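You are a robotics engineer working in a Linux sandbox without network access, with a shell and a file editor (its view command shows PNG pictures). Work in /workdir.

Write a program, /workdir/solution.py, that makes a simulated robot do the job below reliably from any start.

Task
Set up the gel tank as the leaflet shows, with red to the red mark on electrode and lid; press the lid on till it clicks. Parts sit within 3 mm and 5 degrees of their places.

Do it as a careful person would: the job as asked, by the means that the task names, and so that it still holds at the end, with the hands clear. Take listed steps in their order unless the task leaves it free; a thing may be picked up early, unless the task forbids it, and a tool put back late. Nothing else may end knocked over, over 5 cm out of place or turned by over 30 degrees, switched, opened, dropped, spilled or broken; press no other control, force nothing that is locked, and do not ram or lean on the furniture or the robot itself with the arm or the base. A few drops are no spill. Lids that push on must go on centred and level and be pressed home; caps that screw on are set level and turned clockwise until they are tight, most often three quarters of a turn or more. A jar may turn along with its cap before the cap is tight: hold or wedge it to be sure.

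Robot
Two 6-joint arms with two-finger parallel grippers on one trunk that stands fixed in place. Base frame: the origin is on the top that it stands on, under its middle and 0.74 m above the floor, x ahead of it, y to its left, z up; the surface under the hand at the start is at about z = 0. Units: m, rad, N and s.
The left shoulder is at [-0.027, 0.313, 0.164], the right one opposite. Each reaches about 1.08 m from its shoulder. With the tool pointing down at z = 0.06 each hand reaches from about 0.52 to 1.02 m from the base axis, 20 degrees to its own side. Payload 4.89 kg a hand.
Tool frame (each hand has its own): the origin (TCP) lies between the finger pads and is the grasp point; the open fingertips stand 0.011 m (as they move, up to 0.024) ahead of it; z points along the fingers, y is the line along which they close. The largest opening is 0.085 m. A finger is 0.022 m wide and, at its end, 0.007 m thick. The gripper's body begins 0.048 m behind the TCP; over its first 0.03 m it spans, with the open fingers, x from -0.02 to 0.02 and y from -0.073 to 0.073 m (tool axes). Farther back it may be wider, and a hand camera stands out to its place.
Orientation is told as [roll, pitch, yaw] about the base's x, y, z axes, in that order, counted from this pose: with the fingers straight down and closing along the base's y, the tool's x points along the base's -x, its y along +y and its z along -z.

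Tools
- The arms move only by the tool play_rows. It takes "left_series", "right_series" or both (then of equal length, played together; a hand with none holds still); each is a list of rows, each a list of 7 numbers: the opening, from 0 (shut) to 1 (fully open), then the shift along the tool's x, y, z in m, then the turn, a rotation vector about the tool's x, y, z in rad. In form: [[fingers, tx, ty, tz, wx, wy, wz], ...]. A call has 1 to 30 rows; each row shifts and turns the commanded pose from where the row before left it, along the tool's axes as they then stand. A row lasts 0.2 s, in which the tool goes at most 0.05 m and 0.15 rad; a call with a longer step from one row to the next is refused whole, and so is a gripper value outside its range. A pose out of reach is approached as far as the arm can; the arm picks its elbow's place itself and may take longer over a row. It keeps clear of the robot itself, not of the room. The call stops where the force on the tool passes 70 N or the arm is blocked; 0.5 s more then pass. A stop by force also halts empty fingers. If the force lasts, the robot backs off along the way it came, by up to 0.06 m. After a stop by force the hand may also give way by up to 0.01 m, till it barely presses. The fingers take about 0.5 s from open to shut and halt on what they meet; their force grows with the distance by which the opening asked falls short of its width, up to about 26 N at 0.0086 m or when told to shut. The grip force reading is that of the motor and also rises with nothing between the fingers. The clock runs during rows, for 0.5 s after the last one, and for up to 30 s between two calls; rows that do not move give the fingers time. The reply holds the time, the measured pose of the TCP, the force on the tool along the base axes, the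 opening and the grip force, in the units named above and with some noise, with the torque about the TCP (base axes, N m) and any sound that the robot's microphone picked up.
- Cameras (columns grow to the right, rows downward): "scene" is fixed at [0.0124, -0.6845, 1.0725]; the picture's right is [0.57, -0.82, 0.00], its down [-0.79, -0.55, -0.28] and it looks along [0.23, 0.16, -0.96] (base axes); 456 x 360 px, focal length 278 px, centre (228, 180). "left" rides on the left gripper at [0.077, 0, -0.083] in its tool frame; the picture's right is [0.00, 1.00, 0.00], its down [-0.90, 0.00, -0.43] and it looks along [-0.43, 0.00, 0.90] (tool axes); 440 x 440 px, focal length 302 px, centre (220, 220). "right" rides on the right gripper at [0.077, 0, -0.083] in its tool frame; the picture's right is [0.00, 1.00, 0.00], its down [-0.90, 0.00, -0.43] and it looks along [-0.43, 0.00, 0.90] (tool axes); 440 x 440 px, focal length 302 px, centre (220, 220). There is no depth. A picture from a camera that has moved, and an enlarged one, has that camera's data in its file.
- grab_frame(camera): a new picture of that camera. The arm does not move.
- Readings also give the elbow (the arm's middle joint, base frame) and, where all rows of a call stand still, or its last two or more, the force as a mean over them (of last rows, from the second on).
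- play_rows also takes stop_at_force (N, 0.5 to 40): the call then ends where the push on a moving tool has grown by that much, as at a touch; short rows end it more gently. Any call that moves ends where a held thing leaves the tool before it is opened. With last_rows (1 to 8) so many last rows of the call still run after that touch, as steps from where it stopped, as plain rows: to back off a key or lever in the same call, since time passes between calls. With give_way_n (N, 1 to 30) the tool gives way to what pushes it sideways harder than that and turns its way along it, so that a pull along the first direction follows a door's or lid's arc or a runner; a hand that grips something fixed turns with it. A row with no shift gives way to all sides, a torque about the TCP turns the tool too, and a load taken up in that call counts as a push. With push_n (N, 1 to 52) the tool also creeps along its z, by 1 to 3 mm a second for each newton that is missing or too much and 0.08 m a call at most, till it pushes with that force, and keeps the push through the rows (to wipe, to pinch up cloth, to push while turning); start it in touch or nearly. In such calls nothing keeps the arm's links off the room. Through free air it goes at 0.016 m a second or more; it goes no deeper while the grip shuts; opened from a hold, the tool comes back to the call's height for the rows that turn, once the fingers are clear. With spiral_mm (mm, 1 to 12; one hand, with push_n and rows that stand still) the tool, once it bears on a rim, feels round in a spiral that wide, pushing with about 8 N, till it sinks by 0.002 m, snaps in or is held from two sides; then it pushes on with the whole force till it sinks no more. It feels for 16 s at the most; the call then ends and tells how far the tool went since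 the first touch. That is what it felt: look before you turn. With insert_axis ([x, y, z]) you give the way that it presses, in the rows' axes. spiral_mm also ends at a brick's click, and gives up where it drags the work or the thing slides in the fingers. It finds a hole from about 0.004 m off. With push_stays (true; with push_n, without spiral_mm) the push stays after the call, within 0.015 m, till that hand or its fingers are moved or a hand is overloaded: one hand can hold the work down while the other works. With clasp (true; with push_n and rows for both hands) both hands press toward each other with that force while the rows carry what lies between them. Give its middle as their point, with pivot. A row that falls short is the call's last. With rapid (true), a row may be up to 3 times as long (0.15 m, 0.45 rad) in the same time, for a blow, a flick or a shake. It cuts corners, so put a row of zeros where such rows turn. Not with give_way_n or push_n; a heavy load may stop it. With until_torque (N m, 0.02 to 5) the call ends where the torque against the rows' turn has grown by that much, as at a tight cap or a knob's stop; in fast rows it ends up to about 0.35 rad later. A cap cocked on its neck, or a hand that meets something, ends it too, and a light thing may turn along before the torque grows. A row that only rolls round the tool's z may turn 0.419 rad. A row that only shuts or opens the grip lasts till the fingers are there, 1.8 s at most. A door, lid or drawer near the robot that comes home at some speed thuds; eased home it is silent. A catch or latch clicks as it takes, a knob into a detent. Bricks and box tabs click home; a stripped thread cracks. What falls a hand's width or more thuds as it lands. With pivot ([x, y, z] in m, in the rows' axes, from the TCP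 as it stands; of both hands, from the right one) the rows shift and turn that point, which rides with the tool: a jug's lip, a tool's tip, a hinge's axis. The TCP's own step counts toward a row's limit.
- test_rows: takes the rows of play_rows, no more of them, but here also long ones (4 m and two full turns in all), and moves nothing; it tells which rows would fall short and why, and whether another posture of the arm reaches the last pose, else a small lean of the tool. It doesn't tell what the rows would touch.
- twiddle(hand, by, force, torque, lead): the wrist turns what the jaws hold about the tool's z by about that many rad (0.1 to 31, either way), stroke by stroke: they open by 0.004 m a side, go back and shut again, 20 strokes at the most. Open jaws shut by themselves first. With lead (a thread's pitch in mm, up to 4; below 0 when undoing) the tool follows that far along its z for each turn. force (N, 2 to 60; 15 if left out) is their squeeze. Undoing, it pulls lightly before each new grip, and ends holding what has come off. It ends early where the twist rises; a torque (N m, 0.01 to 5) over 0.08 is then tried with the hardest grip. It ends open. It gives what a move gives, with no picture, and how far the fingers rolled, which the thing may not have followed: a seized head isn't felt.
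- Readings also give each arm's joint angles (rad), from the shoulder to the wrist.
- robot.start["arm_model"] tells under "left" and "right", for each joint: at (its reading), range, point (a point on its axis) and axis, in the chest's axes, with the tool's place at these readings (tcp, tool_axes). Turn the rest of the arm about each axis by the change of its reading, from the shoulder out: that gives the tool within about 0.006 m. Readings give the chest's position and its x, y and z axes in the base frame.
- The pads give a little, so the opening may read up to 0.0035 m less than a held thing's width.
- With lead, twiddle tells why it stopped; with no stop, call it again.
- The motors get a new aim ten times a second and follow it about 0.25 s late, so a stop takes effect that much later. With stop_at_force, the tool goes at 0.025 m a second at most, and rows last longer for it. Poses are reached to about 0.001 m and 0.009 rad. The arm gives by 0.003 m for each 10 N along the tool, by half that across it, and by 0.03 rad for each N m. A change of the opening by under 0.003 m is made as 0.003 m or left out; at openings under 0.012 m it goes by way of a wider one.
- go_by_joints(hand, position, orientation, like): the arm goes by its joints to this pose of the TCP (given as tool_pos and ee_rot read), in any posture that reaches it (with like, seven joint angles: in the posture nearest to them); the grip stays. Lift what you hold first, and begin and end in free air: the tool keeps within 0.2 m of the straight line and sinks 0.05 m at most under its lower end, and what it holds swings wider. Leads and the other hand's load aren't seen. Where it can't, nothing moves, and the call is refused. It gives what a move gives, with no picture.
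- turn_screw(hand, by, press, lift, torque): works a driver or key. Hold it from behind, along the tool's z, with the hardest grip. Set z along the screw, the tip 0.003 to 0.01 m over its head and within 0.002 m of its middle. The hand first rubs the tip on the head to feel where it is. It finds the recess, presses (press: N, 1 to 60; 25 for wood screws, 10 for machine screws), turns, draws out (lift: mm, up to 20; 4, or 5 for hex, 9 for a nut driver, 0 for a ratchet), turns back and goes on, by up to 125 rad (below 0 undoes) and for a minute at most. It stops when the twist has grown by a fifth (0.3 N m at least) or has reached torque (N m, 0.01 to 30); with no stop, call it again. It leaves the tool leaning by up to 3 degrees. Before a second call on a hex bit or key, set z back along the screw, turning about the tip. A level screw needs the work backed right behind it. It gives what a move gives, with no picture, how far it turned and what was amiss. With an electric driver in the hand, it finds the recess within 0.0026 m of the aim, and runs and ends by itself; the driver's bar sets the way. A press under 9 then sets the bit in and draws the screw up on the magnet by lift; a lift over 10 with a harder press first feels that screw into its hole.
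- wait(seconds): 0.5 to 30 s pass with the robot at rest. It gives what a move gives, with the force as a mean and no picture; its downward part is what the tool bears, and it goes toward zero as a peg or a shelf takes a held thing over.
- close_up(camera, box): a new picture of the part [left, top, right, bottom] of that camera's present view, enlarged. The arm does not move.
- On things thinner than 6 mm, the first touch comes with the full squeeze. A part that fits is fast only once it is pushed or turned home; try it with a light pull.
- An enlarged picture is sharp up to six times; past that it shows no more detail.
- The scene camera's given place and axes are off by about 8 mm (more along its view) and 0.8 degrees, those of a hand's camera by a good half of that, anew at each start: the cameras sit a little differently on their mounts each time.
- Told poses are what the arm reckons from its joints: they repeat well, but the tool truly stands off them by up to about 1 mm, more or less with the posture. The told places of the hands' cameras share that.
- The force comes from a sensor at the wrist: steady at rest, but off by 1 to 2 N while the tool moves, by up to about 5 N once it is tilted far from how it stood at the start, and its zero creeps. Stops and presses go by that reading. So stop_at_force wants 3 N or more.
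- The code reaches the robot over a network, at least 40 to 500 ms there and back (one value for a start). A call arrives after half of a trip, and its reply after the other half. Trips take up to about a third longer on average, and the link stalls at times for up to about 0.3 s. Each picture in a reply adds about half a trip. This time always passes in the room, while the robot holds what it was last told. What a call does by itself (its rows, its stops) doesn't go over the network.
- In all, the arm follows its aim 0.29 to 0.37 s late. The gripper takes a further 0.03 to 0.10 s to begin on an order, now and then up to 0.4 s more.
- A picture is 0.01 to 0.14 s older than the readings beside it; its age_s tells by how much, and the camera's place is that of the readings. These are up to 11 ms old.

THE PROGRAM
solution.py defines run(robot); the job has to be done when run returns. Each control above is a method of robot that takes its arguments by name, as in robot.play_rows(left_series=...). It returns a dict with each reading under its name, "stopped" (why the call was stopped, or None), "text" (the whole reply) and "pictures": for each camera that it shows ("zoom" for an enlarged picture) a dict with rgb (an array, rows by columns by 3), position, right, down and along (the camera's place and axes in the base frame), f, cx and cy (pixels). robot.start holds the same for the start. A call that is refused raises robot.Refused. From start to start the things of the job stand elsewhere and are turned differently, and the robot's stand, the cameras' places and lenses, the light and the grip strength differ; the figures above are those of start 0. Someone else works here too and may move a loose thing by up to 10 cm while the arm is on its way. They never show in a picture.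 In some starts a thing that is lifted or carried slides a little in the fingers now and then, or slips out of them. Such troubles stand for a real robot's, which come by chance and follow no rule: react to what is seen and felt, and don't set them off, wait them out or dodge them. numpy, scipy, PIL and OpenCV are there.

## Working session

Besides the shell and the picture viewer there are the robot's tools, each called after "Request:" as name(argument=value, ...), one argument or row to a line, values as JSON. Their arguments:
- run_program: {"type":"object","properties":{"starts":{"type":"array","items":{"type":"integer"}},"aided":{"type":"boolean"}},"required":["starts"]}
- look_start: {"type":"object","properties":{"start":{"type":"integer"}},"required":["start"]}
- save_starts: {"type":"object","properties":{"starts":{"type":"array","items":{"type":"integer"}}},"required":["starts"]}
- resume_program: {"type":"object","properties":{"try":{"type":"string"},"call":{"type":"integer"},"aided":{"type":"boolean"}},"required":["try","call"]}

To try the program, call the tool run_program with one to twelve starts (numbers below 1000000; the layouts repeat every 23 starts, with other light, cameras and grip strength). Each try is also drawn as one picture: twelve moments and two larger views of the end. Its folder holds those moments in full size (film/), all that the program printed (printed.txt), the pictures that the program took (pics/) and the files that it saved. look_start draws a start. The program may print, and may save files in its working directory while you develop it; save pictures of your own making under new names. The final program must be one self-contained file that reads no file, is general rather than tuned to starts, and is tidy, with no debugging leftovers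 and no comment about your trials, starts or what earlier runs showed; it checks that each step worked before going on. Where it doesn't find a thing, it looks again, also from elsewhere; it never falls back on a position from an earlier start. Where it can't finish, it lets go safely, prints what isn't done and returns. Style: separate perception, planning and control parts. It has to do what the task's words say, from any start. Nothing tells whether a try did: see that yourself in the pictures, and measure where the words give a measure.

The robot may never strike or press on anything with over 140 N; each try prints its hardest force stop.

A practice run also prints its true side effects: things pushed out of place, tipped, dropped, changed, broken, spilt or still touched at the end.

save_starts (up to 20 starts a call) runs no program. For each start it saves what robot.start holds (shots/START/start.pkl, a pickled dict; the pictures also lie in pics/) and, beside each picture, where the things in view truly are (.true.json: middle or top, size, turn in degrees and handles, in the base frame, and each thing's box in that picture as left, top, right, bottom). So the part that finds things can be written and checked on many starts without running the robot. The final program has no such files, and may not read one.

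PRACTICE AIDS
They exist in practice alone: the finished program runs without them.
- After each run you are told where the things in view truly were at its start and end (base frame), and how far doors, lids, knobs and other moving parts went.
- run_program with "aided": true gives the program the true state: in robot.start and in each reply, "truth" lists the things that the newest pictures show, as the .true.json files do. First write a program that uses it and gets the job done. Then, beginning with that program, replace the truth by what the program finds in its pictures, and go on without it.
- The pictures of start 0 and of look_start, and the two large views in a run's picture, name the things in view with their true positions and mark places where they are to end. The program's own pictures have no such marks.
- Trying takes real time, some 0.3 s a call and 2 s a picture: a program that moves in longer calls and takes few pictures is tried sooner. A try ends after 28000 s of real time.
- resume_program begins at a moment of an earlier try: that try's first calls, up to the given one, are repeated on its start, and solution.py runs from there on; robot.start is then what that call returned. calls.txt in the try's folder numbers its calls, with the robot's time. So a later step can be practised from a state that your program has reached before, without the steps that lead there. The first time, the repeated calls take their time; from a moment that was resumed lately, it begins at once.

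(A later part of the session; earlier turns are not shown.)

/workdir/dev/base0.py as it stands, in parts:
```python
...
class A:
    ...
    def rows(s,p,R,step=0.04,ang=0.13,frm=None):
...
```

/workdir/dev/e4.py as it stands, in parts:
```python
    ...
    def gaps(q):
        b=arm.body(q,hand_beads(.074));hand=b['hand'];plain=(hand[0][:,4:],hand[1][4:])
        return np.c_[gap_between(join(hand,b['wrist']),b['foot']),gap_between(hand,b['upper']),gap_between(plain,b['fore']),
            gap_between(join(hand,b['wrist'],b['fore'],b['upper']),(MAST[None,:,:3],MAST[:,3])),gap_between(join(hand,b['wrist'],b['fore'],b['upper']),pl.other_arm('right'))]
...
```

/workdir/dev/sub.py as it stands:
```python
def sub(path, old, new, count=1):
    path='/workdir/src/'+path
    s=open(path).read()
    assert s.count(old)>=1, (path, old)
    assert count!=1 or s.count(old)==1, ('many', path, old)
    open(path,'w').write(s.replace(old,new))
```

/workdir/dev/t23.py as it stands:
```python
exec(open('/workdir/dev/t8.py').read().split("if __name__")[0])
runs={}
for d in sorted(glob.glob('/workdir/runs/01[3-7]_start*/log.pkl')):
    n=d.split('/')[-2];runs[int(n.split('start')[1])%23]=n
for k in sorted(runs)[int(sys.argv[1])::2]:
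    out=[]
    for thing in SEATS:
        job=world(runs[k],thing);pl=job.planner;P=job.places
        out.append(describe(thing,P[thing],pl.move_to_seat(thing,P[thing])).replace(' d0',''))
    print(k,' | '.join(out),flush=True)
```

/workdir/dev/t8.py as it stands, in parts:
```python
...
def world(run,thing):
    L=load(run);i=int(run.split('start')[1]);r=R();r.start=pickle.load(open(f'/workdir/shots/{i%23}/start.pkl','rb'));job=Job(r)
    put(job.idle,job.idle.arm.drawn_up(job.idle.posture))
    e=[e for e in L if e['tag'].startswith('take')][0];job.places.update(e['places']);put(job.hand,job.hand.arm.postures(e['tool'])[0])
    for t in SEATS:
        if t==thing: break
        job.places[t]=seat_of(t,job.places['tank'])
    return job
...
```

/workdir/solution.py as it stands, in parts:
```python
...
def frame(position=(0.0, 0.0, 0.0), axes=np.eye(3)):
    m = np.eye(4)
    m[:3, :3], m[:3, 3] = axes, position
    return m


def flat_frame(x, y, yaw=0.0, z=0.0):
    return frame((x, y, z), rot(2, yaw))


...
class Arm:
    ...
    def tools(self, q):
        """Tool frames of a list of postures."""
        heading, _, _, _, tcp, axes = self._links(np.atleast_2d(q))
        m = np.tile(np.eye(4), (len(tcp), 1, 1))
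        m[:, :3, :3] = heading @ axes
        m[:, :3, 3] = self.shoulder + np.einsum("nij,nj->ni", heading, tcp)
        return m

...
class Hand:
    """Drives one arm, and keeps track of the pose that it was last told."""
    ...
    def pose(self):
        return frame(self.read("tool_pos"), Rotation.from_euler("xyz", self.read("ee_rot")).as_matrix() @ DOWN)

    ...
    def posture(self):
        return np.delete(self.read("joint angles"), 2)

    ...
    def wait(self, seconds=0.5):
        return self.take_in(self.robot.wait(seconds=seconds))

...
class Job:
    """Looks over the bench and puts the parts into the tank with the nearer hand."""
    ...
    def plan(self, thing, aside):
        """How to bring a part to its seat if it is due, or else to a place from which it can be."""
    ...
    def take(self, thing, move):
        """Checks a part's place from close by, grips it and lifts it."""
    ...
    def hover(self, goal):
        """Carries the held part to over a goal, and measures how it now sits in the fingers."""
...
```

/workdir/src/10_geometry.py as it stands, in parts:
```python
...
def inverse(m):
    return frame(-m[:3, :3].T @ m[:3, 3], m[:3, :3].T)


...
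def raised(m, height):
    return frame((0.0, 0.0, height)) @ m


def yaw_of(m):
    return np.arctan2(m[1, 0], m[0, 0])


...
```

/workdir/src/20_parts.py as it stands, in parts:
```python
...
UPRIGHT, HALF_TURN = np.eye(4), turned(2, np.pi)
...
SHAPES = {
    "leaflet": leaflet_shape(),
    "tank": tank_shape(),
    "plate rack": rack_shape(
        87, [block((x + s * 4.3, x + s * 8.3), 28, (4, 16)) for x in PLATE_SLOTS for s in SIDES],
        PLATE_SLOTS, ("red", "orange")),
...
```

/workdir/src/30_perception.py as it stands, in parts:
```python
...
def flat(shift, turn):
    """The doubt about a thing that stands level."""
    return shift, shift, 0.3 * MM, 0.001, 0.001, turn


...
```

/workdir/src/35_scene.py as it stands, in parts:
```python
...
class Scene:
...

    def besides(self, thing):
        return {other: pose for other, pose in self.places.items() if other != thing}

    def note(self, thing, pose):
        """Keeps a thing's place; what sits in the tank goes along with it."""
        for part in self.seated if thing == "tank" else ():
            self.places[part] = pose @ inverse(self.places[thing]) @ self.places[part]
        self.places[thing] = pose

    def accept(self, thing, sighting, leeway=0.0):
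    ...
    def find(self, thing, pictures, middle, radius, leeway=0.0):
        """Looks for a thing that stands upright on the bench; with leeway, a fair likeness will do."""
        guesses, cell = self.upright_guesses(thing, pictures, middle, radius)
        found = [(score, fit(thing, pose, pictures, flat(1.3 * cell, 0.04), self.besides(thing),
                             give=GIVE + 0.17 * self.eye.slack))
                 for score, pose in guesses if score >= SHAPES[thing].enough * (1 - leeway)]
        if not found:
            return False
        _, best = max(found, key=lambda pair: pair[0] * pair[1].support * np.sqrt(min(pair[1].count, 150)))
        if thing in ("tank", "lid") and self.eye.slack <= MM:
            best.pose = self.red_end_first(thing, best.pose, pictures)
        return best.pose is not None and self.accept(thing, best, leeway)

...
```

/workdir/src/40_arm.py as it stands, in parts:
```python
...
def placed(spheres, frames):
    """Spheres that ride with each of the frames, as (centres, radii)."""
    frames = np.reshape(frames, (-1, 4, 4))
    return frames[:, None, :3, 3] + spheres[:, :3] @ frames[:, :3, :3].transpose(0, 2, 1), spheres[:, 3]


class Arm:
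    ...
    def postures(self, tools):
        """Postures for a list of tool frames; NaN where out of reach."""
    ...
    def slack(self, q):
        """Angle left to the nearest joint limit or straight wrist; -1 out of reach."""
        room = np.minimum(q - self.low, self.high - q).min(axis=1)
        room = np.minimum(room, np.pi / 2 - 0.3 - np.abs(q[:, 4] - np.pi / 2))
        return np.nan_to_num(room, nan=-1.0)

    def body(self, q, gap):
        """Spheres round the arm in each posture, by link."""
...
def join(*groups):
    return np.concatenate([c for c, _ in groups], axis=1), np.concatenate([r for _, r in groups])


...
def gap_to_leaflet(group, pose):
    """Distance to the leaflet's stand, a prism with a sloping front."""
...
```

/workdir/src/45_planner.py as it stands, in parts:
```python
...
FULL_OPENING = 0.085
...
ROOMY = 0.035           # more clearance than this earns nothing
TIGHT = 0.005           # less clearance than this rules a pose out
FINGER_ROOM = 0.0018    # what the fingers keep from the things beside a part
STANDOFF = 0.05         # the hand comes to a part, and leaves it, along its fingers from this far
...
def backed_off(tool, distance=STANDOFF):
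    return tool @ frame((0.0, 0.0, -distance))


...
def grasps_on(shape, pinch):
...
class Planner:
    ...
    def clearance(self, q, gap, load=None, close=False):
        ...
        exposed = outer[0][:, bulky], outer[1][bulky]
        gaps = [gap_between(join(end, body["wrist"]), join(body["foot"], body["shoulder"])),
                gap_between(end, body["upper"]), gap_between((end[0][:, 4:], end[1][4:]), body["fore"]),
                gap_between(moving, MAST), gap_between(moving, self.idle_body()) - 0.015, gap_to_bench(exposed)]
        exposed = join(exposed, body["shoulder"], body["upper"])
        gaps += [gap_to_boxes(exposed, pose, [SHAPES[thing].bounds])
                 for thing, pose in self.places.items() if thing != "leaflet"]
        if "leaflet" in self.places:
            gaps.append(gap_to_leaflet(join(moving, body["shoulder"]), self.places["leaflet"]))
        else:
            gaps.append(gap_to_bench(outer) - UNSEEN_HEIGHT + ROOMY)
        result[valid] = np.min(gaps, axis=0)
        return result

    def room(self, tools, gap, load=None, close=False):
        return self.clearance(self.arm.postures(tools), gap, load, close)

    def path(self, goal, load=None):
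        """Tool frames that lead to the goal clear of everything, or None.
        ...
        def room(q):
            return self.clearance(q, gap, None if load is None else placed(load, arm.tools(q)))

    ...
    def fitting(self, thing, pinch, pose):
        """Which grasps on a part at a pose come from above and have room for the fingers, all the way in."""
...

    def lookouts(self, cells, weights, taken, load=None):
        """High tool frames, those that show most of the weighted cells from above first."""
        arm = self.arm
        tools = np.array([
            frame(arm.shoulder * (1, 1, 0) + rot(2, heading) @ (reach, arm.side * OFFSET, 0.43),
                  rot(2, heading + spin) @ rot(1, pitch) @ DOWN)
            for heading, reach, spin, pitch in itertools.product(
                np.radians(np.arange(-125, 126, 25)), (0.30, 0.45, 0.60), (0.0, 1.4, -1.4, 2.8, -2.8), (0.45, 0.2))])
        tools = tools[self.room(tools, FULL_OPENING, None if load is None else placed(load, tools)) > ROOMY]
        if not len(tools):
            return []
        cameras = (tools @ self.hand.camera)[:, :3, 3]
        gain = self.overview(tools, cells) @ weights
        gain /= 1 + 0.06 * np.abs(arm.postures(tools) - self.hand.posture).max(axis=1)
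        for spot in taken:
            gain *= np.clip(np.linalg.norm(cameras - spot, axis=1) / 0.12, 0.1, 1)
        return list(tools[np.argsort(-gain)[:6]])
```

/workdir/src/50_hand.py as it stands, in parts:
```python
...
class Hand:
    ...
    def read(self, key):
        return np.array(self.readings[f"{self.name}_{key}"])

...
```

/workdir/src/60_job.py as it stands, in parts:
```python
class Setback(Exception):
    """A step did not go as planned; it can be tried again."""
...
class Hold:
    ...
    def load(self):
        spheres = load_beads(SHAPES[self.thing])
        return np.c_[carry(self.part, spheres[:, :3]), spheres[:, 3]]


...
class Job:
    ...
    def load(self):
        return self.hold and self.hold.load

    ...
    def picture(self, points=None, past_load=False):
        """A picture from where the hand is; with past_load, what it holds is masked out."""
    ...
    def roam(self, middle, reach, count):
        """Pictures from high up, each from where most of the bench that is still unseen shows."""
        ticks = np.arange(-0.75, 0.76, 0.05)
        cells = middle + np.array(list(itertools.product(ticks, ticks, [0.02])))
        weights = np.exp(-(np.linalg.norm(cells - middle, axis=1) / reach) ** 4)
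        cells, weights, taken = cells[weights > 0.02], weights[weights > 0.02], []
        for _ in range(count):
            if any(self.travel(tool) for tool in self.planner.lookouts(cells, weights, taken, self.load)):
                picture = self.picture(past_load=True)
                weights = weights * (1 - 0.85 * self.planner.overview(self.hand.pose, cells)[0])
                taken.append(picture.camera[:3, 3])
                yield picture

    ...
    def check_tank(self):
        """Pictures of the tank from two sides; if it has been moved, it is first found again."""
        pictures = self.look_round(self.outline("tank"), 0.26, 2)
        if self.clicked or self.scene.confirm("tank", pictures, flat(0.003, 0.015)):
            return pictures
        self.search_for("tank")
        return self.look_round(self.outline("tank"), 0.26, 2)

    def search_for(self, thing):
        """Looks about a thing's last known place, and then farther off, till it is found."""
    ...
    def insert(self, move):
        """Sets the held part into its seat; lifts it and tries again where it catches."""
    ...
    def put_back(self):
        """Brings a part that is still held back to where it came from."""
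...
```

View /workdir/dev/m.png

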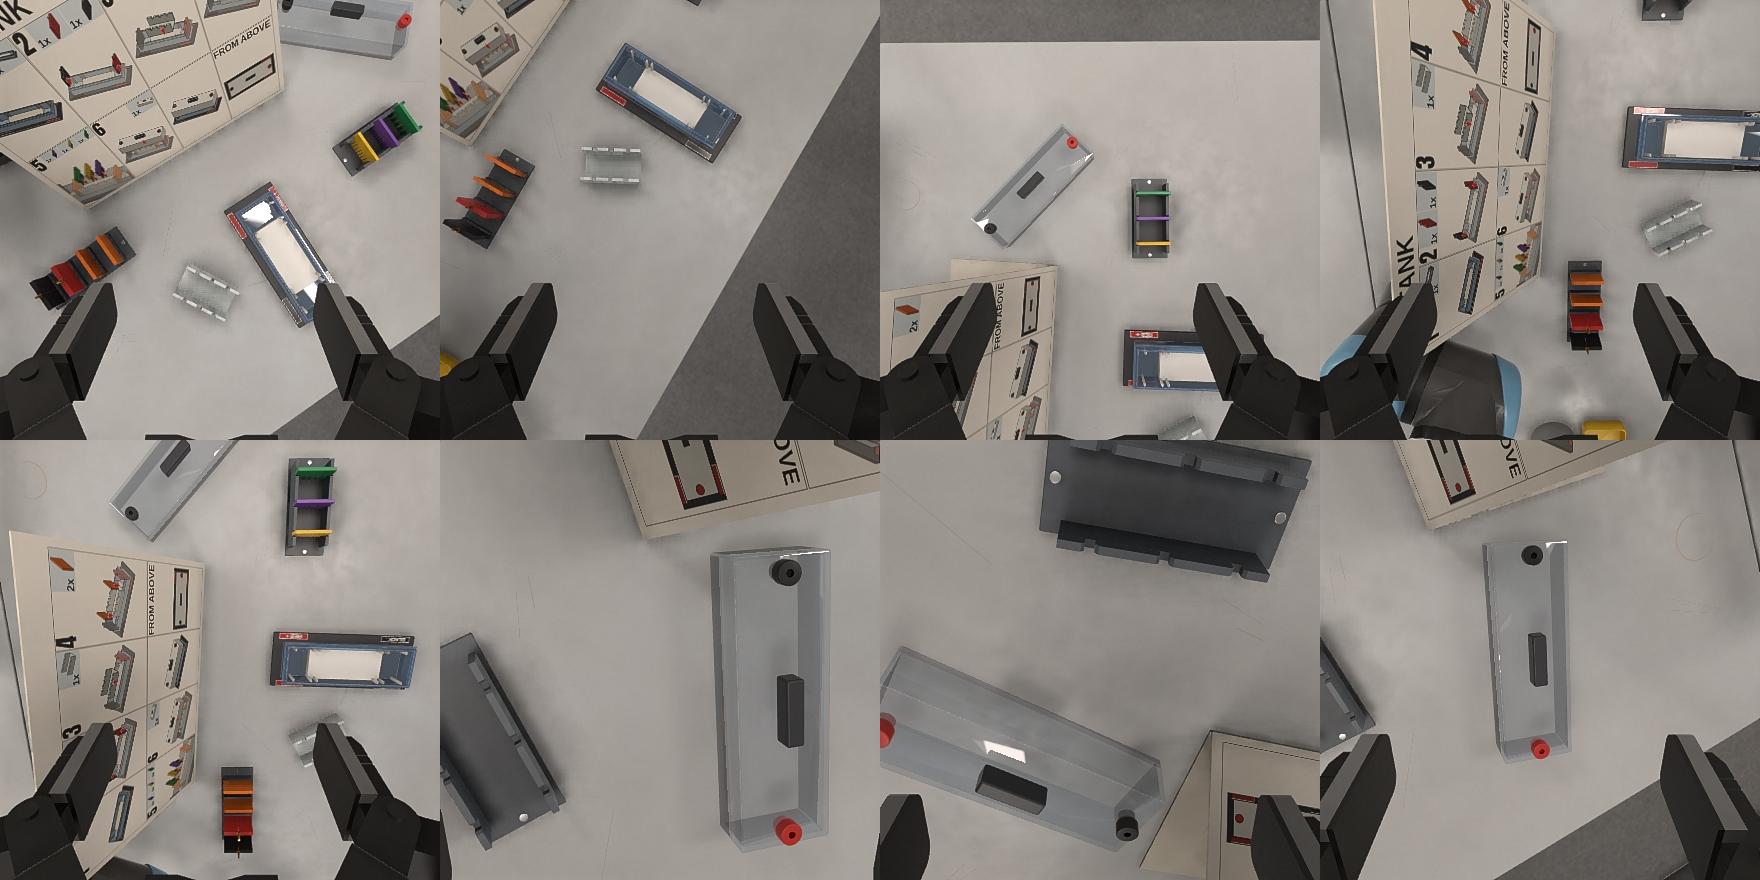

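```bash
cd /workdir; cp -r src old/src_ctx8; cat > dev/e.py <<'E'
import sys; sys.path.insert(0,'/workdir/dev')
from sub import sub
sub('35_scene.py','''    def besides(self, thing):
        return {other: pose for other, pose in self.places.items() if other != thing}

    def note(self, thing, pose):
        """Keeps a thing's place; what sits in the tank goes along with it."""
        for part in self.seated if thing == "tank" else ():
            self.places[part] = pose @ inverse(self.places[thing]) @ self.places[part]
        self.places[thing] = pose
''','''    def besides(self, thing, pose=None):
        """The places of all other things; what sits in the tank goes along with a pose given for it."""
        others = {other: place for other, place in self.places.items() if other != thing}
        for part in self.seated if thing == "tank" and pose is not None else ():
            others[part] = pose @ inverse(self.places[thing]) @ others[part]
        return others

    def note(self, thing, pose):
        self.places.update(self.besides(thing, pose) | {thing: pose})
''')
sub('35_scene.py','flat(1.3 * cell, 0.04), self.besides(thing),','flat(1.3 * cell, 0.04), self.besides(thing, pose),')
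sub('60_job.py','''        self.search_for("tank")
        return self.look_round''','''        if self.hold:
            self.put_back()
            self.search_for("tank")
            raise Setback("the tank was not where it had been")
        self.search_for("tank")
        return self.look_round''')
sub('60_job.py','self.planner.lookouts(cells, weights, taken, self.load)):\n                picture = self.picture(past_load=True)','self.planner.lookouts(cells, weights, taken)):\n                picture = self.picture()')
sub('45_planner.py','def lookouts(self, cells, weights, taken, load=None):','def lookouts(self, cells, weights, taken):')
sub('45_planner.py','self.room(tools, FULL_OPENING, None if load is None else placed(load, tools)) > ROOMY','self.room(tools, FULL_OPENING) > ROOMY')
sub('45_planner.py','''            gaps.append(gap_to_leaflet(join(moving, body["shoulder"]), self.places["leaflet"]))
''','''            gaps += [gap_to_leaflet(join(end, body["wrist"], body["shoulder"]), self.places["leaflet"]),
                     gap_to_leaflet(join(body["upper"], body["fore"]), self.places["leaflet"]) - LINK_ROOM]
''')
sub('45_planner.py','''FINGER_ROOM = 0.0018 ''','''LINK_ROOM = 0.012       # what the arm's long links keep from the leaflet on top of that
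FINGER_ROOM = 0.0018 ''')
E
python3 dev/e.py; export OMP_NUM_THREADS=1 OPENBLAS_NUM_THREADS=1; dev/build.sh; cat dev/t8.py dev/env.py; (time python3 dev/t23.py 0 > /tmp/a0.txt) & python3 dev/t23.py 1 > /tmp/a1.txt; wait; sort -n /tmp/a0.txt /tmp/a1.txt
```

```text
2135 solution.py
# offline: planner on parts that lie on the bench, in scenes logged by real runs
UPTO=60;exec(open('/workdir/dev/env.py').read())
class R: pass
def put(h,q):
    h.readings=dict(h.readings);h.readings[h.name+'_joint angles']=np.insert(q,2,0);h.aim=h.arm.tools(q)[0]
def world(run,thing):
    L=load(run);i=int(run.split('start')[1]);r=R();r.start=pickle.load(open(f'/workdir/shots/{i%23}/start.pkl','rb'));job=Job(r)
    put(job.idle,job.idle.arm.drawn_up(job.idle.posture))
    e=[e for e in L if e['tag'].startswith('take')][0];job.places.update(e['places']);put(job.hand,job.hand.arm.postures(e['tool'])[0])
    for t in SEATS:
        if t==thing: break
        job.places[t]=seat_of(t,job.places['tank'])
    return job
def describe(thing,pose,m):
    if not m: return 'NONE'
    sh=SHAPES[thing];tl=lambda T:np.degrees(np.arccos(-(T@m.grasp)[2,2].clip(-1,1)))
    return '#%d m%.0f d%.0f t%.0f/%.0f'%(sh.pinches.index(m.pinch),m.merit*1e3,m.drop*1e3,tl(pose),tl(m.goal))
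if __name__=='__main__':
  rs=np.random.default_rng(int(sys.argv[3]) if len(sys.argv)>3 else 0)
  for run in eval(sys.argv[1]):
    for thing in eval(sys.argv[2]):
        job=world(run,thing);pl=job.planner;P=job.places;sh=SHAPES[thing];out=[]
        home=P[thing];a,b=P[thing][:3,3],P['tank'][:3,3]
        for k in range(3):
            t0=time.time();c=pl.stopovers(thing,a+(b-a)*rs.uniform(0,1),lambda p:np.ones(len(p),bool));c=[p for p in c if abs(p[2,2])<.5];pose=c[rs.integers(8)];P[thing]=pose
            m=pl.move_to_seat(thing,pose);s=describe(thing,pose,m)
            if not m:
                m=pl.move_to_stopover(thing,pose,home,lambda p:np.linalg.norm(p[:,:2]-pose[:2,3],axis=1)<.3);s='VIA '+describe(thing,pose,m)
                if m: s+=' -> '+describe(thing,m.goal,pl.move_to_seat(thing,m.goal))
            out.append(s+' (%.0fs)'%(time.time()-t0))
        print(run,thing,' | '.join(out),flush=True)
import sys,time,pickle,glob;sys.path.insert(0,'/workdir/dev')
from logs import *
from mont import mont
for f in sorted(glob.glob('/workdir/src/*.py')):
    if int(f.split('/')[-1][:2])<=UPTO: exec(compile(open(f).read(),f,'exec'))
np.set_printoptions(precision=2,suppress=True,linewidth=220)
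NAMES={'gel tank':'tank','gel carrier':'carrier','black electrode plate':'black electrode','red electrode plate':'red electrode','purple well comb':'purple comb','yellow well comb':'yellow comb','green well comb':'green comb','safety lid':'lid','gel tank leaflet':'leaflet'}
ST0=pickle.load(open('/workdir/shots/0/start.pkl','rb'));ARMS={h:Arm(h,ST0) for h in('left','right')}
def toolof(r,h): return frame(r[h+'_tool_pos'],Rotation.from_euler('xyz',r[h+'_ee_rot']).as_matrix()@DOWN)
def picture(e,eye):
    r=e['readings'];h=e['cam'];o='left' if h=='right' else 'right'
    b=ARMS[h].body(np.delete(r[h+'_joint angles'],2),.085);c=ARMS[o].body(np.delete(r[o+'_joint angles'],2),.085)
    B=join(b['foot'],b['upper'],*c.values())
    return Picture(e['pic'],eye,toolof(r,h),r[h+'_finger_gap'],(B[0][0],B[1]))
def draw(p,things,outl=None,scale=1):
    im=p.rgb[...,::-1].copy();im[p.blind]=im[p.blind]//2+np.uint8([60,0,0])
    im=cv2.resize(im,None,fx=scale,fy=scale,interpolation=cv2.INTER_CUBIC)
    for t,pose in things.items():
        o=trace(p,SHAPES[t],pose,{k:v for k,v in things.items() if k!=t},.001)
        if o is None: continue
        v,m=agreement(o.steps,o.weights,1.5*o.blur)
        for q,w in zip(o.pixels,v):
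            cv2.circle(im,tuple((((q+.5)*scale-.5)*16).round().astype(int)),12,(0,255,0) if w>.5 else (0,255,255) if w>.2 else (0,0,255),-1,cv2.LINE_AA,4)
    return im
def err(a,b,sym=False):
    d=inverse(b)@a;y=np.degrees(yaw_of(d))
    if sym: y=(y+90)%180-90
    return np.r_[d[:3,3]*1e3,y]
def pic(e):
    eye=Eye();eye.whites,eye.mount,eye.slack=e['whites'],e['mount'],e['slack'];T=e['told']
    shot=dict(rgb=cv2.imdecode(e['jpg'],1),f=e['focal'],cx=e['centre'][0]+.5,cy=e['centre'][1]+.5,position=T[:3,3],right=T[:3,0],down=T[:3,1],along=T[:3,2])
    return Picture(shot,eye,e['tool'],e['gap'],e['body'],e.get('load',()))
def scene_of(e):
    s=Scene();s.eye=pic(e).eye;s.places.update(e['places']);s.seated=list(e['seated']);return s
0 #0 m58 t7/7 | #0 m69 t0/0 | #0 m47 t15/15 | #0 m62 t23/22 | #0 m67 t8/7 | #0 m64 t15/15 | #0 m65 t15/15 | #0 m66 t7/7 | #0 m65 t0/0
1 #0 m70 t0/0 | #0 m70 t0/0 | #0 m68 t0/0 | #0 m71 t0/0 | #0 m70 t0/0 | #0 m57 t0/0 | #0 m64 t0/0 | #0 m50 t0/0 | NONE
2 #0 m57 t23/22 | #0 m66 t8/7 | #0 m58 t0/0 | #0 m62 t23/22 | #0 m67 t8/7 | #0 m62 t23/22 | #0 m64 t15/15 | #0 m66 t15/15 | #1 m44 t15/15
3 #0 m70 t0/0 | #0 m70 t0/0 | #0 m68 t0/0 | #0 m69 t0/0 | #0 m71 t0/0 | #0 m72 t0/0 | #0 m72 t0/0 | #0 m68 t0/0 | #0 m69 t0/0
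4 #0 m70 t0/0 | #0 m70 t0/0 | #0 m47 t0/0 | #0 m71 t0/0 | #0 m70 t0/0 | #0 m72 t0/0 | #0 m72 t0/0 | #0 m72 t0/0 | #0 m69 t0/0
5 #0 m70 t0/0 | #0 m70 t0/0 | #0 m55 t7/7 | #0 m70 t0/0 | #0 m69 t8/8 | #0 m72 t0/0 | #0 m72 t0/0 | #0 m50 t22/23 | #0 m50 t15/15
6 #0 m70 t0/0 | #0 m45 t15/15 | #0 m55 t23/22 | #0 m69 t0/0 | #0 m53 t38/37 | #0 m66 t8/7 | #0 m63 t15/15 | #0 m55 t22/22 | #0 m65 t7/7
7 #0 m70 t0/0 | #0 m63 t8/7 | #0 m63 t0/0 | #0 m72 t0/0 | #0 m66 t8/7 | #0 m69 t0/0 | #0 m68 t8/7 | #0 m68 t8/7 | #0 m69 t0/0
8 #0 m70 t0/0 | #0 m69 t0/0 | #0 m68 t0/0 | #0 m71 t0/0 | #0 m72 t0/0 | #0 m72 t0/0 | #0 m72 t0/0 | #0 m72 t0/0 | #0 m68 t0/0
9 #0 m69 t0/0 | #0 m70 t0/0 | #0 m59 t15/15 | #0 m70 t0/0 | #0 m71 t0/0 | #0 m72 t0/0 | #0 m72 t0/0 | #0 m72 t0/0 | #0 m59 t15/15
10 #0 m70 t0/0 | #0 m70 t0/0 | #0 m55 t23/22 | #0 m71 t0/0 | #0 m69 t0/0 | #0 m72 t0/0 | #0 m71 t0/0 | #0 m71 t0/0 | #0 m69 t0/0
11 #0 m62 t8/8 | #0 m66 t0/0 | #0 m40 t0/0 | #0 m64 t15/15 | #0 m65 t15/15 | #0 m65 t15/15 | #0 m66 t7/8 | #0 m66 t7/8 | #0 m67 t0/0
12 #0 m70 t0/0 | #0 m70 t0/0 | #0 m68 t0/0 | #0 m72 t0/0 | #0 m70 t0/0 | #0 m72 t0/0 | #0 m72 t0/0 | #0 m72 t0/0 | #0 m69 t0/0
13 #0 m56 t23/23 | #0 m66 t8/8 | #2 m17 t8/8 | #0 m60 t23/23 | #0 m66 t8/8 | #0 m59 t30/30 | #0 m62 t23/23 | #0 m59 t30/30 | #1 m44 t22/23
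14 #0 m70 t0/0 | #0 m70 t0/0 | #0 m68 t0/0 | #0 m72 t0/0 | #0 m71 t0/0 | #0 m72 t0/0 | #0 m72 t0/0 | #0 m72 t0/0 | #0 m70 t0/0
15 #0 m66 t8/8 | #0 m68 t0/0 | #0 m48 t23/23 | #0 m68 t8/8 | #0 m69 t8/8 | #0 m68 t8/8 | #0 m69 t8/8 | #0 m69 t8/8 | #0 m69 t0/0
16 #0 m70 t0/0 | #0 m70 t0/0 | #0 m68 t0/0 | #0 m71 t0/0 | #0 m72 t0/0 | #0 m68 t0/0 | #0 m70 t0/0 | #0 m67 t0/0 | #0 m57 t0/0
17 #0 m70 t0/0 | #0 m70 t0/0 | #0 m67 t0/0 | #0 m71 t0/0 | #0 m71 t0/0 | #0 m72 t0/0 | #0 m72 t0/0 | #0 m72 t0/0 | #0 m60 t0/0
18 #0 m70 t0/0 | #0 m70 t0/0 | #0 m68 t0/0 | #0 m72 t0/0 | #0 m72 t0/0 | #0 m72 t0/0 | #0 m72 t0/0 | #0 m71 t0/0 | #1 m53 t0/0
19 #0 m70 t0/0 | #0 m70 t0/0 | #0 m68 t0/0 | #0 m71 t0/0 | #0 m71 t0/0 | #0 m72 t0/0 | #0 m72 t0/0 | #0 m72 t0/0 | #0 m70 t0/0
20 #0 m70 t0/0 | #0 m70 t0/0 | #0 m68 t0/0 | #0 m72 t0/0 | #0 m69 t7/8 | #0 m69 t8/8 | #0 m72 t0/0 | #0 m47 t15/15 | #0 m69 t0/0
21 #0 m70 t0/0 | #0 m70 t0/0 | #0 m68 t0/0 | #0 m71 t0/0 | #0 m71 t0/0 | #0 m72 t0/0 | #0 m72 t0/0 | #0 m72 t0/0 | #0 m69 t0/0
22 #0 m70 t0/0 | #0 m70 t0/0 | #0 m68 t0/0 | #0 m69 t8/8 | #0 m69 t8/8 | #0 m70 t0/0 | #0 m72 t0/0 | #0 m61 t0/0 | #0 m38 t8/8
real	1m50.544s
user	1m38.453s
sys	0m2.154s
```

```bash
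cd /workdir; export OMP_NUM_THREADS=1 OPENBLAS_NUM_THREADS=1; cat > dev/t26.py <<'E'
exec(open('/workdir/dev/t8.py').read().split("if __name__")[0])
for run in sys.argv[1:]:
    job=world(run,'lid');pl=job.planner;P=job.places;sh=SHAPES['lid'];arm=pl.arm
    print(run,'lid',P['lid'][:3,3]*1e3,np.degrees(yaw_of(P['lid'])),'leaflet',P['leaflet'][:3,3]*1e3,np.degrees(yaw_of(P['leaflet'])),'shoulder',arm.shoulder, 'tank',P['tank'][:3,3]*1e3)
    for pi,pinch in enumerate(sh.pinches):
        o=grasps_on(sh,pinch);ok=pl.fitting('lid',pinch,P['lid']);G=o.frames[ok];G=np.concatenate([G,G@HALF_TURN]);fi=np.tile(o.firmness[ok],2)
        T=P['lid']@G;rows=[]
        for T1 in (T,backed_off(T),raised(T,.05)):
            q=arm.postures(T1);b=arm.body(np.nan_to_num(q),pinch.opening)
            rows.append([np.where(arm.slack(q)>.04,gap_to_leaflet(b[k],P['leaflet']),-1) for k in('shoulder','upper','fore','wrist','hand')])
        g=np.array(rows).min(0).T*1e3
        tilt=np.degrees(np.arctan2(G[:,1-pinch.axis,2],-G[:,2,2])).round()
        for t in np.unique(tilt):
            m=(tilt==t)&(fi>.45)
            if not m.any(): continue
            i=np.flatnonzero(m)[g[m][:,1:].min(1).argmax()]
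            print(pi,t,g[i],'firm %.2f'%fi[i],G[i,:3,3]*1e3)
E
python3 dev/t26.py 016_start1 018_start116; ls runs | grep -E "start(1|24|47|70|93|116)$"
```

```text
016_start1 lid [653.06 698.74   0.05] 0.8940282136219279 leaflet [420.7  437.05   0.29] 41.034654730070095 shoulder [0.06 0.42 0.16] tank [630.78 282.75   0.22]
0 -60.0 [-1000. -1000. -1000. -1000. -1000.] firm 0.46 [38.39  0.   71.39]
0 -52.0 [ 16.45 -11.86  27.17 210.22  94.79] firm 0.65 [-10.9    0.    71.85]
0 -45.0 [ 14.33  -4.52  67.41 176.49  90.5 ] firm 0.49 [-17.44   0.    72.92]
0 -38.0 [ 12.41  -0.69  74.7  149.47  91.77] firm 0.55 [-17.     0.    73.91]
0 -30.0 [ 10.35   1.73  79.52 126.77  92.78] firm 0.48 [-14.35   0.    80.14]
0 -22.0 [ 7.54  3.4  74.63 99.71 75.74] firm 0.46 [-16.14   0.    81.36]
0 -15.0 [ 4.81  4.34 64.99 75.57 63.29] firm 0.49 [-13.38   0.    82.36]
0 -7.0 [ 1.68  4.74 51.75 52.23 51.37] firm 0.45 [-11.28   0.    84.21]
0 0.0 [-1.27  4.27 40.42 31.92 44.38] firm 0.46 [-5.   0.  83.8]
0 7.0 [-3.98  3.22 31.87 15.07 46.31] firm 0.45 [11.28  0.   84.21]
0 15.0 [-13.42   0.52  41.76  -5.67   6.6 ] firm 0.48 [-17.93   0.    83.28]
0 23.0 [-14.66  -1.9   32.39 -22.38  16.6 ] firm 0.48 [10.37  0.   82.22]
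0 30.0 [-26.63  -7.67  56.04 -30.99 -17.01] firm 0.51 [-20.63   0.    80.73]
0 38.0 [-26.36 -11.06  49.4  -42.78  -4.29] firm 0.46 [12.43  0.   79.86]
0 45.0 [-44.03 -25.09  78.6  -50.74 -38.82] firm 0.51 [-33.83   0.    74.69]
0 53.0 [-51.03 -34.32  85.15 -44.15 -40.71] firm 0.49 [-34.07   0.    74.84]
0 60.0 [-55.13 -42.08  87.42 -41.98 -39.1 ] firm 0.48 [-26.9   0.   76.3]
1 -60.0 [-35.62 -40.76 121.88 164.93  95.95] firm 0.58 [ 0.    2.83 68.18]
1 -53.0 [-33.18 -35.9  121.28 140.63  95.62] firm 0.58 [ 0.    2.65 69.63]
1 -45.0 [-30.1  -31.42 117.47 118.09  93.8 ] firm 0.57 [ 0.    1.97 71.11]
1 -38.0 [-26.23 -26.62 109.35  97.01  90.88] firm 0.58 [ 0.   -0.09 71.3 ]
1 -30.0 [-21.81 -20.66  98.06  80.59  88.21] firm 0.56 [ 0.   -1.53 72.36]
1 -22.0 [-16.84 -13.78  82.17  68.36  84.79] firm 0.56 [ 0.   -3.89 71.73]
1 -15.0 [-11.63  -6.88  68.44  56.66  82.33] firm 0.46 [ 0.   -4.62 76.4 ]
1 -8.0 [-5.56 -0.66 47.6  39.2  78.43] firm 0.46 [ 0.   -7.46 74.96]
1 -0.0 [ 0.97  5.42 28.24 22.02 74.17] firm 0.48 [  0.   -10.    72.98]
1 7.0 [ 5.94 10.74 17.62 11.53 71.25] firm 0.49 [ 0.   -7.8  75.97]
1 15.0 [ 9.19 13.36  6.88 -2.91 72.43] firm 0.46 [ 0.    4.62 76.4 ]
1 23.0 [ 17.8   21.26   9.15 -12.88  60.45] firm 0.49 [  0.   -12.84  72.92]
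1 30.0 [21.94 25.14 16.18 -5.7  57.84] firm 0.46 [  0.   -11.63  75.15]
1 37.0 [24.2  28.05 21.27 -0.58 52.93] firm 0.47 [  0.   -15.5   71.44]
1 45.0 [26.1  29.54 23.42  1.45 49.59] firm 0.46 [  0.   -16.61  70.55]
1 52.0 [27.52 29.49 21.4  -0.89 47.37] firm 0.50 [  0.   -14.02  72.06]
1 60.0 [29.01 28.72 17.09 -5.64 43.5 ] firm 0.51 [  0.   -15.72  69.85]
018_start116 lid [654.4  701.56   0.11] 0.39360833439022713 leaflet [422.86 440.98   0.32] 40.58699089934523 shoulder [0.06 0.42 0.16] tank [631.94 284.58   0.09]
0 -60.0 [-1000. -1000. -1000. -1000. -1000.] firm 0.46 [38.39  0.   71.39]
0 -52.0 [ 21.35  -8.96  24.86 206.6   93.1 ] firm 0.65 [-10.9    0.    71.85]
0 -45.0 [ 19.22  -0.96  65.79 172.93  88.81] firm 0.49 [-17.44   0.    72.92]
0 -38.0 [ 17.28   3.75  73.14 146.05  90.08] firm 0.55 [-17.     0.    73.91]
0 -30.0 [ 15.2    6.98  78.02 123.59  90.49] firm 0.48 [-14.35   0.    80.14]
0 -22.0 [12.36  8.63 73.28 96.87 73.52] firm 0.46 [-16.14   0.    81.36]
0 -15.0 [ 9.6   9.55 63.7  73.1  61.17] firm 0.49 [-13.38   0.    82.36]
0 -7.0 [ 6.44  9.9  50.58 50.31 49.39] firm 0.45 [-11.28   0.    84.21]
0 0.0 [ 4.08  9.4  40.1  32.63 46.64] firm 0.46 [-0.   0.  83.8]
0 7.0 [ 0.73  8.32 32.3  13.79 44.13] firm 0.45 [11.28  0.   84.21]
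0 15.0 [-8.77  5.49 42.7  -5.98  5.  ] firm 0.48 [-17.93   0.    83.28]
0 23.0 [ -9.1    3.15  30.33 -22.49  19.4 ] firm 0.46 [16.14  0.   81.36]
0 30.0 [-20.74  -2.46  54.76 -30.32 -14.71] firm 0.45 [-15.55   0.    81.93]
0 38.0 [-21.52  -6.39  50.5  -43.67  -6.31] firm 0.46 [12.43  0.   79.86]
0 45.0 [-39.2  -20.03  79.6  -49.45 -40.39] firm 0.51 [-33.83   0.    74.69]
0 53.0 [-46.19 -29.35  86.18 -42.78 -38.29] firm 0.49 [-34.07   0.    74.84]
0 60.0 [-50.29 -37.38  88.53 -40.52 -40.28] firm 0.48 [-26.9   0.   76.3]
1 -60.0 [-30.06 -38.3  120.98 164.2   94.27] firm 0.58 [ 0.    2.83 68.18]
1 -53.0 [-27.66 -33.47 120.57 139.84  93.98] firm 0.58 [ 0.    2.65 69.63]
1 -45.0 [-24.62 -28.77 116.94 117.19  92.15] firm 0.57 [ 0.    1.97 71.11]
1 -38.0 [-20.82 -23.01 108.92  95.96  89.23] firm 0.58 [ 0.   -0.09 71.3 ]
1 -30.0 [-16.63 -16.41  97.84  79.4   86.55] firm 0.56 [ 0.   -1.53 72.36]
1 -22.0 [-11.86  -9.11  81.88  67.04  83.13] firm 0.56 [ 0.   -3.89 71.73]
1 -15.0 [-6.73 -1.95 67.87 55.25 80.67] firm 0.46 [ 0.   -4.62 76.4 ]
1 -8.0 [-0.74  4.41 47.08 37.52 76.76] firm 0.46 [ 0.   -7.46 74.96]
1 -0.0 [ 5.7  10.58 27.82 20.38 72.45] firm 0.48 [  0.   -10.    72.98]
1 7.0 [ 8.95 14.19 20.56 12.71 74.39] firm 0.46 [ 0.    1.91 78.76]
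1 15.0 [13.8  18.57  6.43 -4.73 70.4 ] firm 0.46 [ 0.    4.62 76.4 ]
1 23.0 [ 22.29  26.48   7.92 -14.71  58.08] firm 0.49 [  0.   -12.84  72.92]
1 30.0 [27.11 30.3  14.77 -7.37 55.38] firm 0.46 [  0.   -11.63  75.15]
1 37.0 [29.34 33.   19.69 -2.43 50.37] firm 0.47 [  0.   -15.5   71.44]
1 45.0 [31.21 34.47 21.67 -0.57 46.98] firm 0.46 [  0.   -16.61  70.55]
1 52.0 [32.6  34.36 19.49 -3.07 44.75] firm 0.50 [  0.   -14.02  72.06]
1 60.0 [34.08 33.51 15.03 -7.98 40.84] firm 0.51 [  0.   -15.72  69.85]
002_start1
004_start1
005_start1
006_start1
008_start1
009_start1
010_start1
014_start1
016_start1
018_start116
```

```bash
cd /workdir; export OMP_NUM_THREADS=1 OPENBLAS_NUM_THREADS=1; cat > dev/t27.py <<'E'
exec(open('/workdir/dev/t8.py').read().split("if __name__")[0])
for run in sys.argv[1:]:
    L=load(run);last=None
    for i,e in enumerate(L):
        for t in e['truth']:
            if 'leaflet' in t['name']:
                v=(t['centre'],t['yaw'],t['tilt'])
                if v!=last: print(run,i,e['tag'],e['clock'],e['call'],v)
                last=v
E
python3 dev/t27.py 016_start1 018_start116 014_start1; for r in 014_start1 016_start1 018_start116; do grep -A22 "shift lid" runs/$r/trace.txt | head -40 | cut -c1-170; done; python3 - <<'E'
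import pickle
s=pickle.load(open('/workdir/shots/1/start.pkl','rb'))
print(s['arm_model']['left'])
E
```

```text
016_start1 0 roam<look_out<survey 10.7 5 ([0.359, 0.51, 0.133], 41.0, 0)
016_start1 76 hover<over_tank<insert 638.6 295 ([0.349, 0.537, 0.133], 48.0, 0)
018_start116 0 roam<look_out<survey 10.8 5 ([0.359, 0.51, 0.133], 41.0, 0)
018_start116 99 take<shift<<module> 707.4 373 ([0.361, 0.514, 0.133], 41.0, 0)
018_start116 100 look<search_for<shift 723.1 383 ([0.362, 0.516, 0.133], 40.0, 0)
018_start116 103 take<shift<<module> 737.2 389 ([0.363, 0.517, 0.133], 40.0, 0)
018_start116 104 hover<over_tank<insert 752.0 397 ([0.364, 0.519, 0.133], 40.0, 0)
014_start1 0 roam<look_out<survey 10.6 5 ([0.359, 0.51, 0.133], 41.0, 0)
 701.4 > shift lid #371
 701.4  > plan lid #371
 701.4   = direct True pinch 0 merit 0.039 drop 0.0 tilt 8/8 tip [-0.8  0.  49.2]
 701.4  > take lid #371
 707.4   pic 99 take
 707.4   accept lid 0.87/137 moved 1.4mm 0.1deg err [1.5 1.6 0.5] yaw 0.5/1.0 tilt 0.0/0
 717.5  > insert #379
 717.5     #380 play_rows STOP stopped in row 4 (left hand): the held thing left the tool; the commanded pose is now the measured one  F [-0.2  0.5 -0.6] gap 0.0
 720.7   !! Setback the lid slipped out of the fingers
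 720.7  > put_back #381
 720.7  > search_for lid #381
 723.1   pic 100 look
 728.6   pic 101 look
 728.6   accept lid 0.90/420 moved 83.6mm 23.7deg err [2.3 2.2 0.4] yaw 23.7/24.0 tilt 0.0/0
 728.6   > check_closely lid #385
 733.8    pic 102 look
 733.8    accept lid 0.90/207 moved 0.5mm 0.0deg err [2.  2.1 0. ] yaw 23.7/24.0 tilt 0.0/0
 733.8    = True
 733.8 > shift lid #387
 733.8  > plan lid #387
 733.8   = direct True pinch 0 merit 0.035 drop 0.0 tilt 7/8 tip [-5.7  0.  49.9]
 733.8  > take lid #387
 737.2   pic 103 take
 737.2   accept lid 0.86/139 moved 1.4mm 0.0deg err [0.7 1.7 0.4] yaw 23.7/24.0 tilt 0.0/0
 747.5  > insert #395
 752.0   pic 104 hover
 752.0   in hand lid 0.81/93 shift [-1.2 -1.4  0.7] [ 0.1  0.4 -0.3] err [1.1 0.7 0.8] yaw 132.1/132.0 tilt 0.3/0
 753.6   accept tank 0.75/164 moved 0.2mm 0.1deg err [2.1 1.8 0.4] yaw 132.3/133.0 tilt 0.0/0
 753.6   > lower #398
 755.8      #401 play_rows STOP stopped in row 18 (left hand): the force on the tool changed by as much as was asked; the commanded pose now l  F [0.1 1.  0.7] gap 0.0141
 760.1    = height 1.4
 760.1   > press #401
 766.5      #408 play_rows   snap F [-6.6  0.  20.5] gap 0.0141
 771.9 > inspect #411
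 771.9  > check_tank #411
 773.9   pic 105 look
 782.5   pic 106 look
 782.5  accept lid 0.83/339 moved 0.6mm 0.7deg err [1.9 2.  0.6] yaw 132.3/133.0 tilt 0.7/0
 782.5  sits lid [ 0.2 -0.1  0.2]
 782.5 > withdraw #416
{'at': [-0.4866, -0.78837, 0.0, 2.08986, 1.30149, 1.57115, -0.48642], 'range': [[-2.96706, 2.96706], [-1.65806, 1.95477], [0.0, 0.0], [0.03491, 2.86234], [-1.15192, 4.76475], [-2.96706, 2.96706], [-3.05433, 3.05433]], 'point': [[0.06, 0.42, 0.0], [0.1245, 0.298, 0.0], [0.1245, 0.298, 0.0], [-0.2031, 0.2729, 0.2997], [0.1309, 0.4496, 0.404], [0.1903, 0.3373, 0.404], [0.2786, 0.3841, 0.3039]], 'axis': [[0.0, 0.0, -1.0], [-0.4676, 0.884, 0.0], [0.0, 0.0, 0.0], [-0.4676, 0.884, 0.0], [0.4676, -0.884, 0.0], [0.884, 0.4676, -0.0002], [0.0003, -0.0003, 1.0]], 'slides': [False, False, False, False, False, False, False], 'tcp': [0.2786, 0.3841, 0.1619], 'tool_axes': [[-1.0, -0.0001, 0.0003], [-0.0001, 1.0, 0.0003], [-0.0003, 0.0003, -1.0]]}
```

```bash
cd /workdir; tail -32 runs/016_start1/trace.txt | cut -c1-190; tail -22 runs/014_start1/trace.txt | cut -c1-190; ls runs/016_start1; sed -n '283,297p' runs/016_start1/calls.txt | cut -c1-200
```

```text
 610.7  accept purple comb 0.82/140 moved 0.8mm 0.2deg err [ 0.5 -0.1 -0.1] yaw 132.9/133.0 tilt 0.9/0
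 610.7  sits purple comb [-0.1 -0.6 -0.7]
 610.7  accept yellow comb 0.85/124 moved 0.6mm 0.3deg err [ 0.4  0.2 -0.1] yaw -47.2/-47.0 tilt 0.4/0
 610.7  sits yellow comb [-0.1 -0.3 -0.7]
 610.7  accept green comb 0.86/139 moved 0.7mm 0.9deg err [ 0.4 -0.1  0.1] yaw -47.3/-47.0 tilt 0.8/0
 610.7  sits green comb [ 0.1 -0.6 -0.5]
 610.7 > install lid #284
 610.7  > plan lid #284
 610.7   = direct True pinch 1 merit 0.022 drop 0.0 tilt 8/7 tip [ 0.   5.6 50.5]
 610.7  > take lid #284
 617.0   pic 75 take
 617.0   accept lid 0.91/202 moved 0.5mm 0.0deg err [ 1.2 -0.7  0.3] yaw 0.9/1.0 tilt 0.0/0
 629.4  > insert #292
 638.6   pic 76 hover
 638.6   in hand lid 0.83/103 shift [-0.4 -0.6  0.2] [-0.4 -0.1  0.1] err [0.6 0.  0.1] yaw 132.9/133.0 tilt 0.3/0
 640.7   accept tank 0.87/69 moved 0.2mm 0.0deg err [ 0.9 -0.1  0.6] yaw 132.7/133.0 tilt 0.0/0
 640.7   > lower #296
 643.4      #299 play_rows STOP stopped in row 18 (left hand): the force on the tool changed by as much as was asked; the commanded pose now l  F [ 1.1 -0.1  1.2] gap 0.05
 647.9    = height 0.8
 647.9   > press #299
 656.8      #307 play_rows   snap F [-2.2  0.3 24.2] gap 0.05
 664.0 > inspect #310
 664.0  > check_tank #310
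 666.6   pic 77 look
 669.7   pic 78 look
 669.7  accept lid 0.86/366 moved 0.2mm 0.3deg err [ 0.9 -0.3  0.4] yaw 132.5/133.0 tilt 0.3/0
 669.7  sits lid [-0.1  0.1 -0.2]
 669.7 > withdraw #314
 669.7  > put_back #314
 672.6  pic 79 look
 672.6 END [('tank', [0.0, 0.0, 24.0], 0.0, 0), ('carrier', [-1.0, -1.0, 44.0], 0.0, 0), ('black electrode', [-98.0, 0.0, 48.0], 0.0, 0), ('red electrode', [97.0, -0.0, 48.0], 0.0, 0), ('gat
 672.6 cpu 80 calls 316 pics 80
 584.6   pic 75 roam
 588.1   pic 76 roam
 588.1   = direct False pinch 1 merit 0.039 drop 0.0 tilt 0/0 tip [ 2.   0.  33.2]
 588.1  > take purple comb #278
 598.8   pic 77 take
 598.8   accept purple comb 0.98/62 moved 0.5mm 0.1deg err [ 0.8 -0.6  0.1] yaw 142.8/37.0 tilt 90.0/90
 611.0  > set_down #286
 612.5   pic 78 hover
 612.5   pic 79 hover
 612.5   in hand purple comb 0.93/79 shift [ 0.3 -0.  -0.1] [-0.2 -0.5 -0.2] err [-0.1 -0.1  0.7] yaw -138.8/145.0 tilt 89.6/90
 615.2   > lower #290
 616.5      #292 play_rows STOP stopped in row 12 (left hand): the force on the tool changed by as much as was asked; the commanded pose now l  F [ 0.4 -0.1  0.8] gap 0.0562
 619.9    = height -0.1
 624.8  pic 80 install
 624.8  accept purple comb 0.99/62 moved 1.1mm 0.5deg err [ 0.9 -0.3 -0.1] yaw -137.2/32.0 tilt 89.5/90
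 624.8  NOT SEATED purple comb [ -18.9 -112.9  -51.7]
 624.8  !! Stuck the purple comb could not be put in
 624.8 > withdraw #296
 624.8  > put_back #296
 628.4  pic 81 look
 628.4 END [('tank', [0.0, 0.0, 24.0], 0.0, 0), ('carrier', [-1.0, 1.0, 44.0], 0.0, 0), ('black electrode', [-98.0, 0.0, 48.0], 0.0, 0), ('red electrode', [98.0, -1.0, 48.0], 0.0, 0), ('gate
 628.4 cpu 85 calls 298 pics 82
calls.txt
film
film.png
log.pkl
pics
printed.txt
solution.py
trace.txt
283 610.7 s play_rows
284 611.0 s close_up
285 617.0 s play_rows
286 617.3 s grab_frame
287 618.9 s play_rows
288 622.2 s play_rows
289 623.4 s play_rows
290 625.1 s play_rows
291 627.4 s play_rows
292 629.4 s play_rows
293 636.7 s play_rows
294 638.6 s play_rows
295 639.0 s grab_frame
296 640.7 s wait
297 642.0 s play_rows
```

```bash
cd /workdir; export OMP_NUM_THREADS=1 OPENBLAS_NUM_THREADS=1; sed '/^# =* development wrapper/,$d' runs/016_start1/solution.py > /tmp/old.py; grep -n "def install" -A22 /tmp/old.py; python3 - <<'E'
import pickle,numpy as np
L=pickle.load(open('/workdir/runs/016_start1/log.pkl','rb'));e=L[74]
s=pickle.load(open('/workdir/shots/1/start.pkl','rb'))
for p in s['pictures'].values(): p['rgb']=np.zeros((2,2,3),np.uint8)
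blob=pickle.dumps((s,{k:e[k] for k in('mount','whites','slack')},L[75]['places'],L[75]['seated']))
src=open('/tmp/old.py').read()+'''
import pickle
S,E,P,SEATED=pickle.loads(%r)
def run(robot):
    class R:
        start=S
        def __getattr__(self,k): return getattr(robot,k)
    job=Job(R()); o=robot.wait(seconds=.5)
    for h in (job.hand,job.idle): h.readings=o;h.aim=h.pose;h.opening=h.gap
    eye=job.scene.eye;eye.mount,eye.whites,eye.slack=E['mount'],E['whites'],E['slack'];job.places.update(P);job.scene.seated[:]=SEATED
    play=Hand.play;log=[]
    def slow(self,tools,**k):
        if k: return play(self,tools,**k)
        for i in range(0,len(tools),2):
            r=play(self,tools[i:i+2])
            o=robot.grab_frame(camera='scene');t=[t for t in o['truth'] if 'leaflet' in t['name']][0]
            b=self.arm.body(self.posture,self.gap)
            true=flat_frame(*t['centre'][:2],np.radians(t['yaw']))@frame((0,-.0965,0))
            g={n:int(gap_to_leaflet(b[n],P['leaflet'])[0]*1e3) for n in b}
            if job.hold: g['load']=int(gap_to_leaflet(placed(job.load,self.pose),P['leaflet'])[0]*1e3)
            print((self.pose[:3,3]*1e3).round(),self.posture.round(2),t['centre'],t['yaw'],t['tilt'],list(g.values()))
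            if r: return r
    Hand.play=slow
    move,direct=job.plan('lid',False) if 'aside' in Job.plan.__code__.co_varnames else job.plan('lid')
    print(move.pinch.axis,move.merit,move.grasp.round(3))
    job.take('lid',move);print('taken')
    job.hover(move.goal)
'''%blob
open('/workdir/solution.py','w').write(src)
E
python3 -c "exec(open('/workdir/solution.py').read())"
```

```text
1979:    def install(self, thing):
1980-        """Brings one part into its seat, and sees that it sits there."""
1981-        scene = self.scene
1982-        for _ in range(self.ATTEMPTS):
1983-            try:
1984-                move, direct = self.plan(thing)
1985-                self.take(thing, move)
1986-                if direct:
1987-                    self.insert(move)
1988-                else:
1989-                    self.set_down(move.goal)
1990-                if not (self.clicked or scene.confirm(thing, [self.picture(self.outline(thing, 0.01))],
1991-                                                      (0.0008, 0.0008, 0.003, 0.02, 0.02, 0.02))):
1992-                    raise Setback(f"the {thing} is not where it was put")
1993-            except Setback as setback:
1994-                print(f"Looking again: {setback}.")
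1995-                self.put_back()
1996-                self.search_for(thing)
1997-            if self.clicked if thing == "lid" else scene.sits(thing):
1998-                scene.seated.append(thing)
1999-                return
2000-        raise Stuck(f"the {thing} could not be put in")
2001-
```

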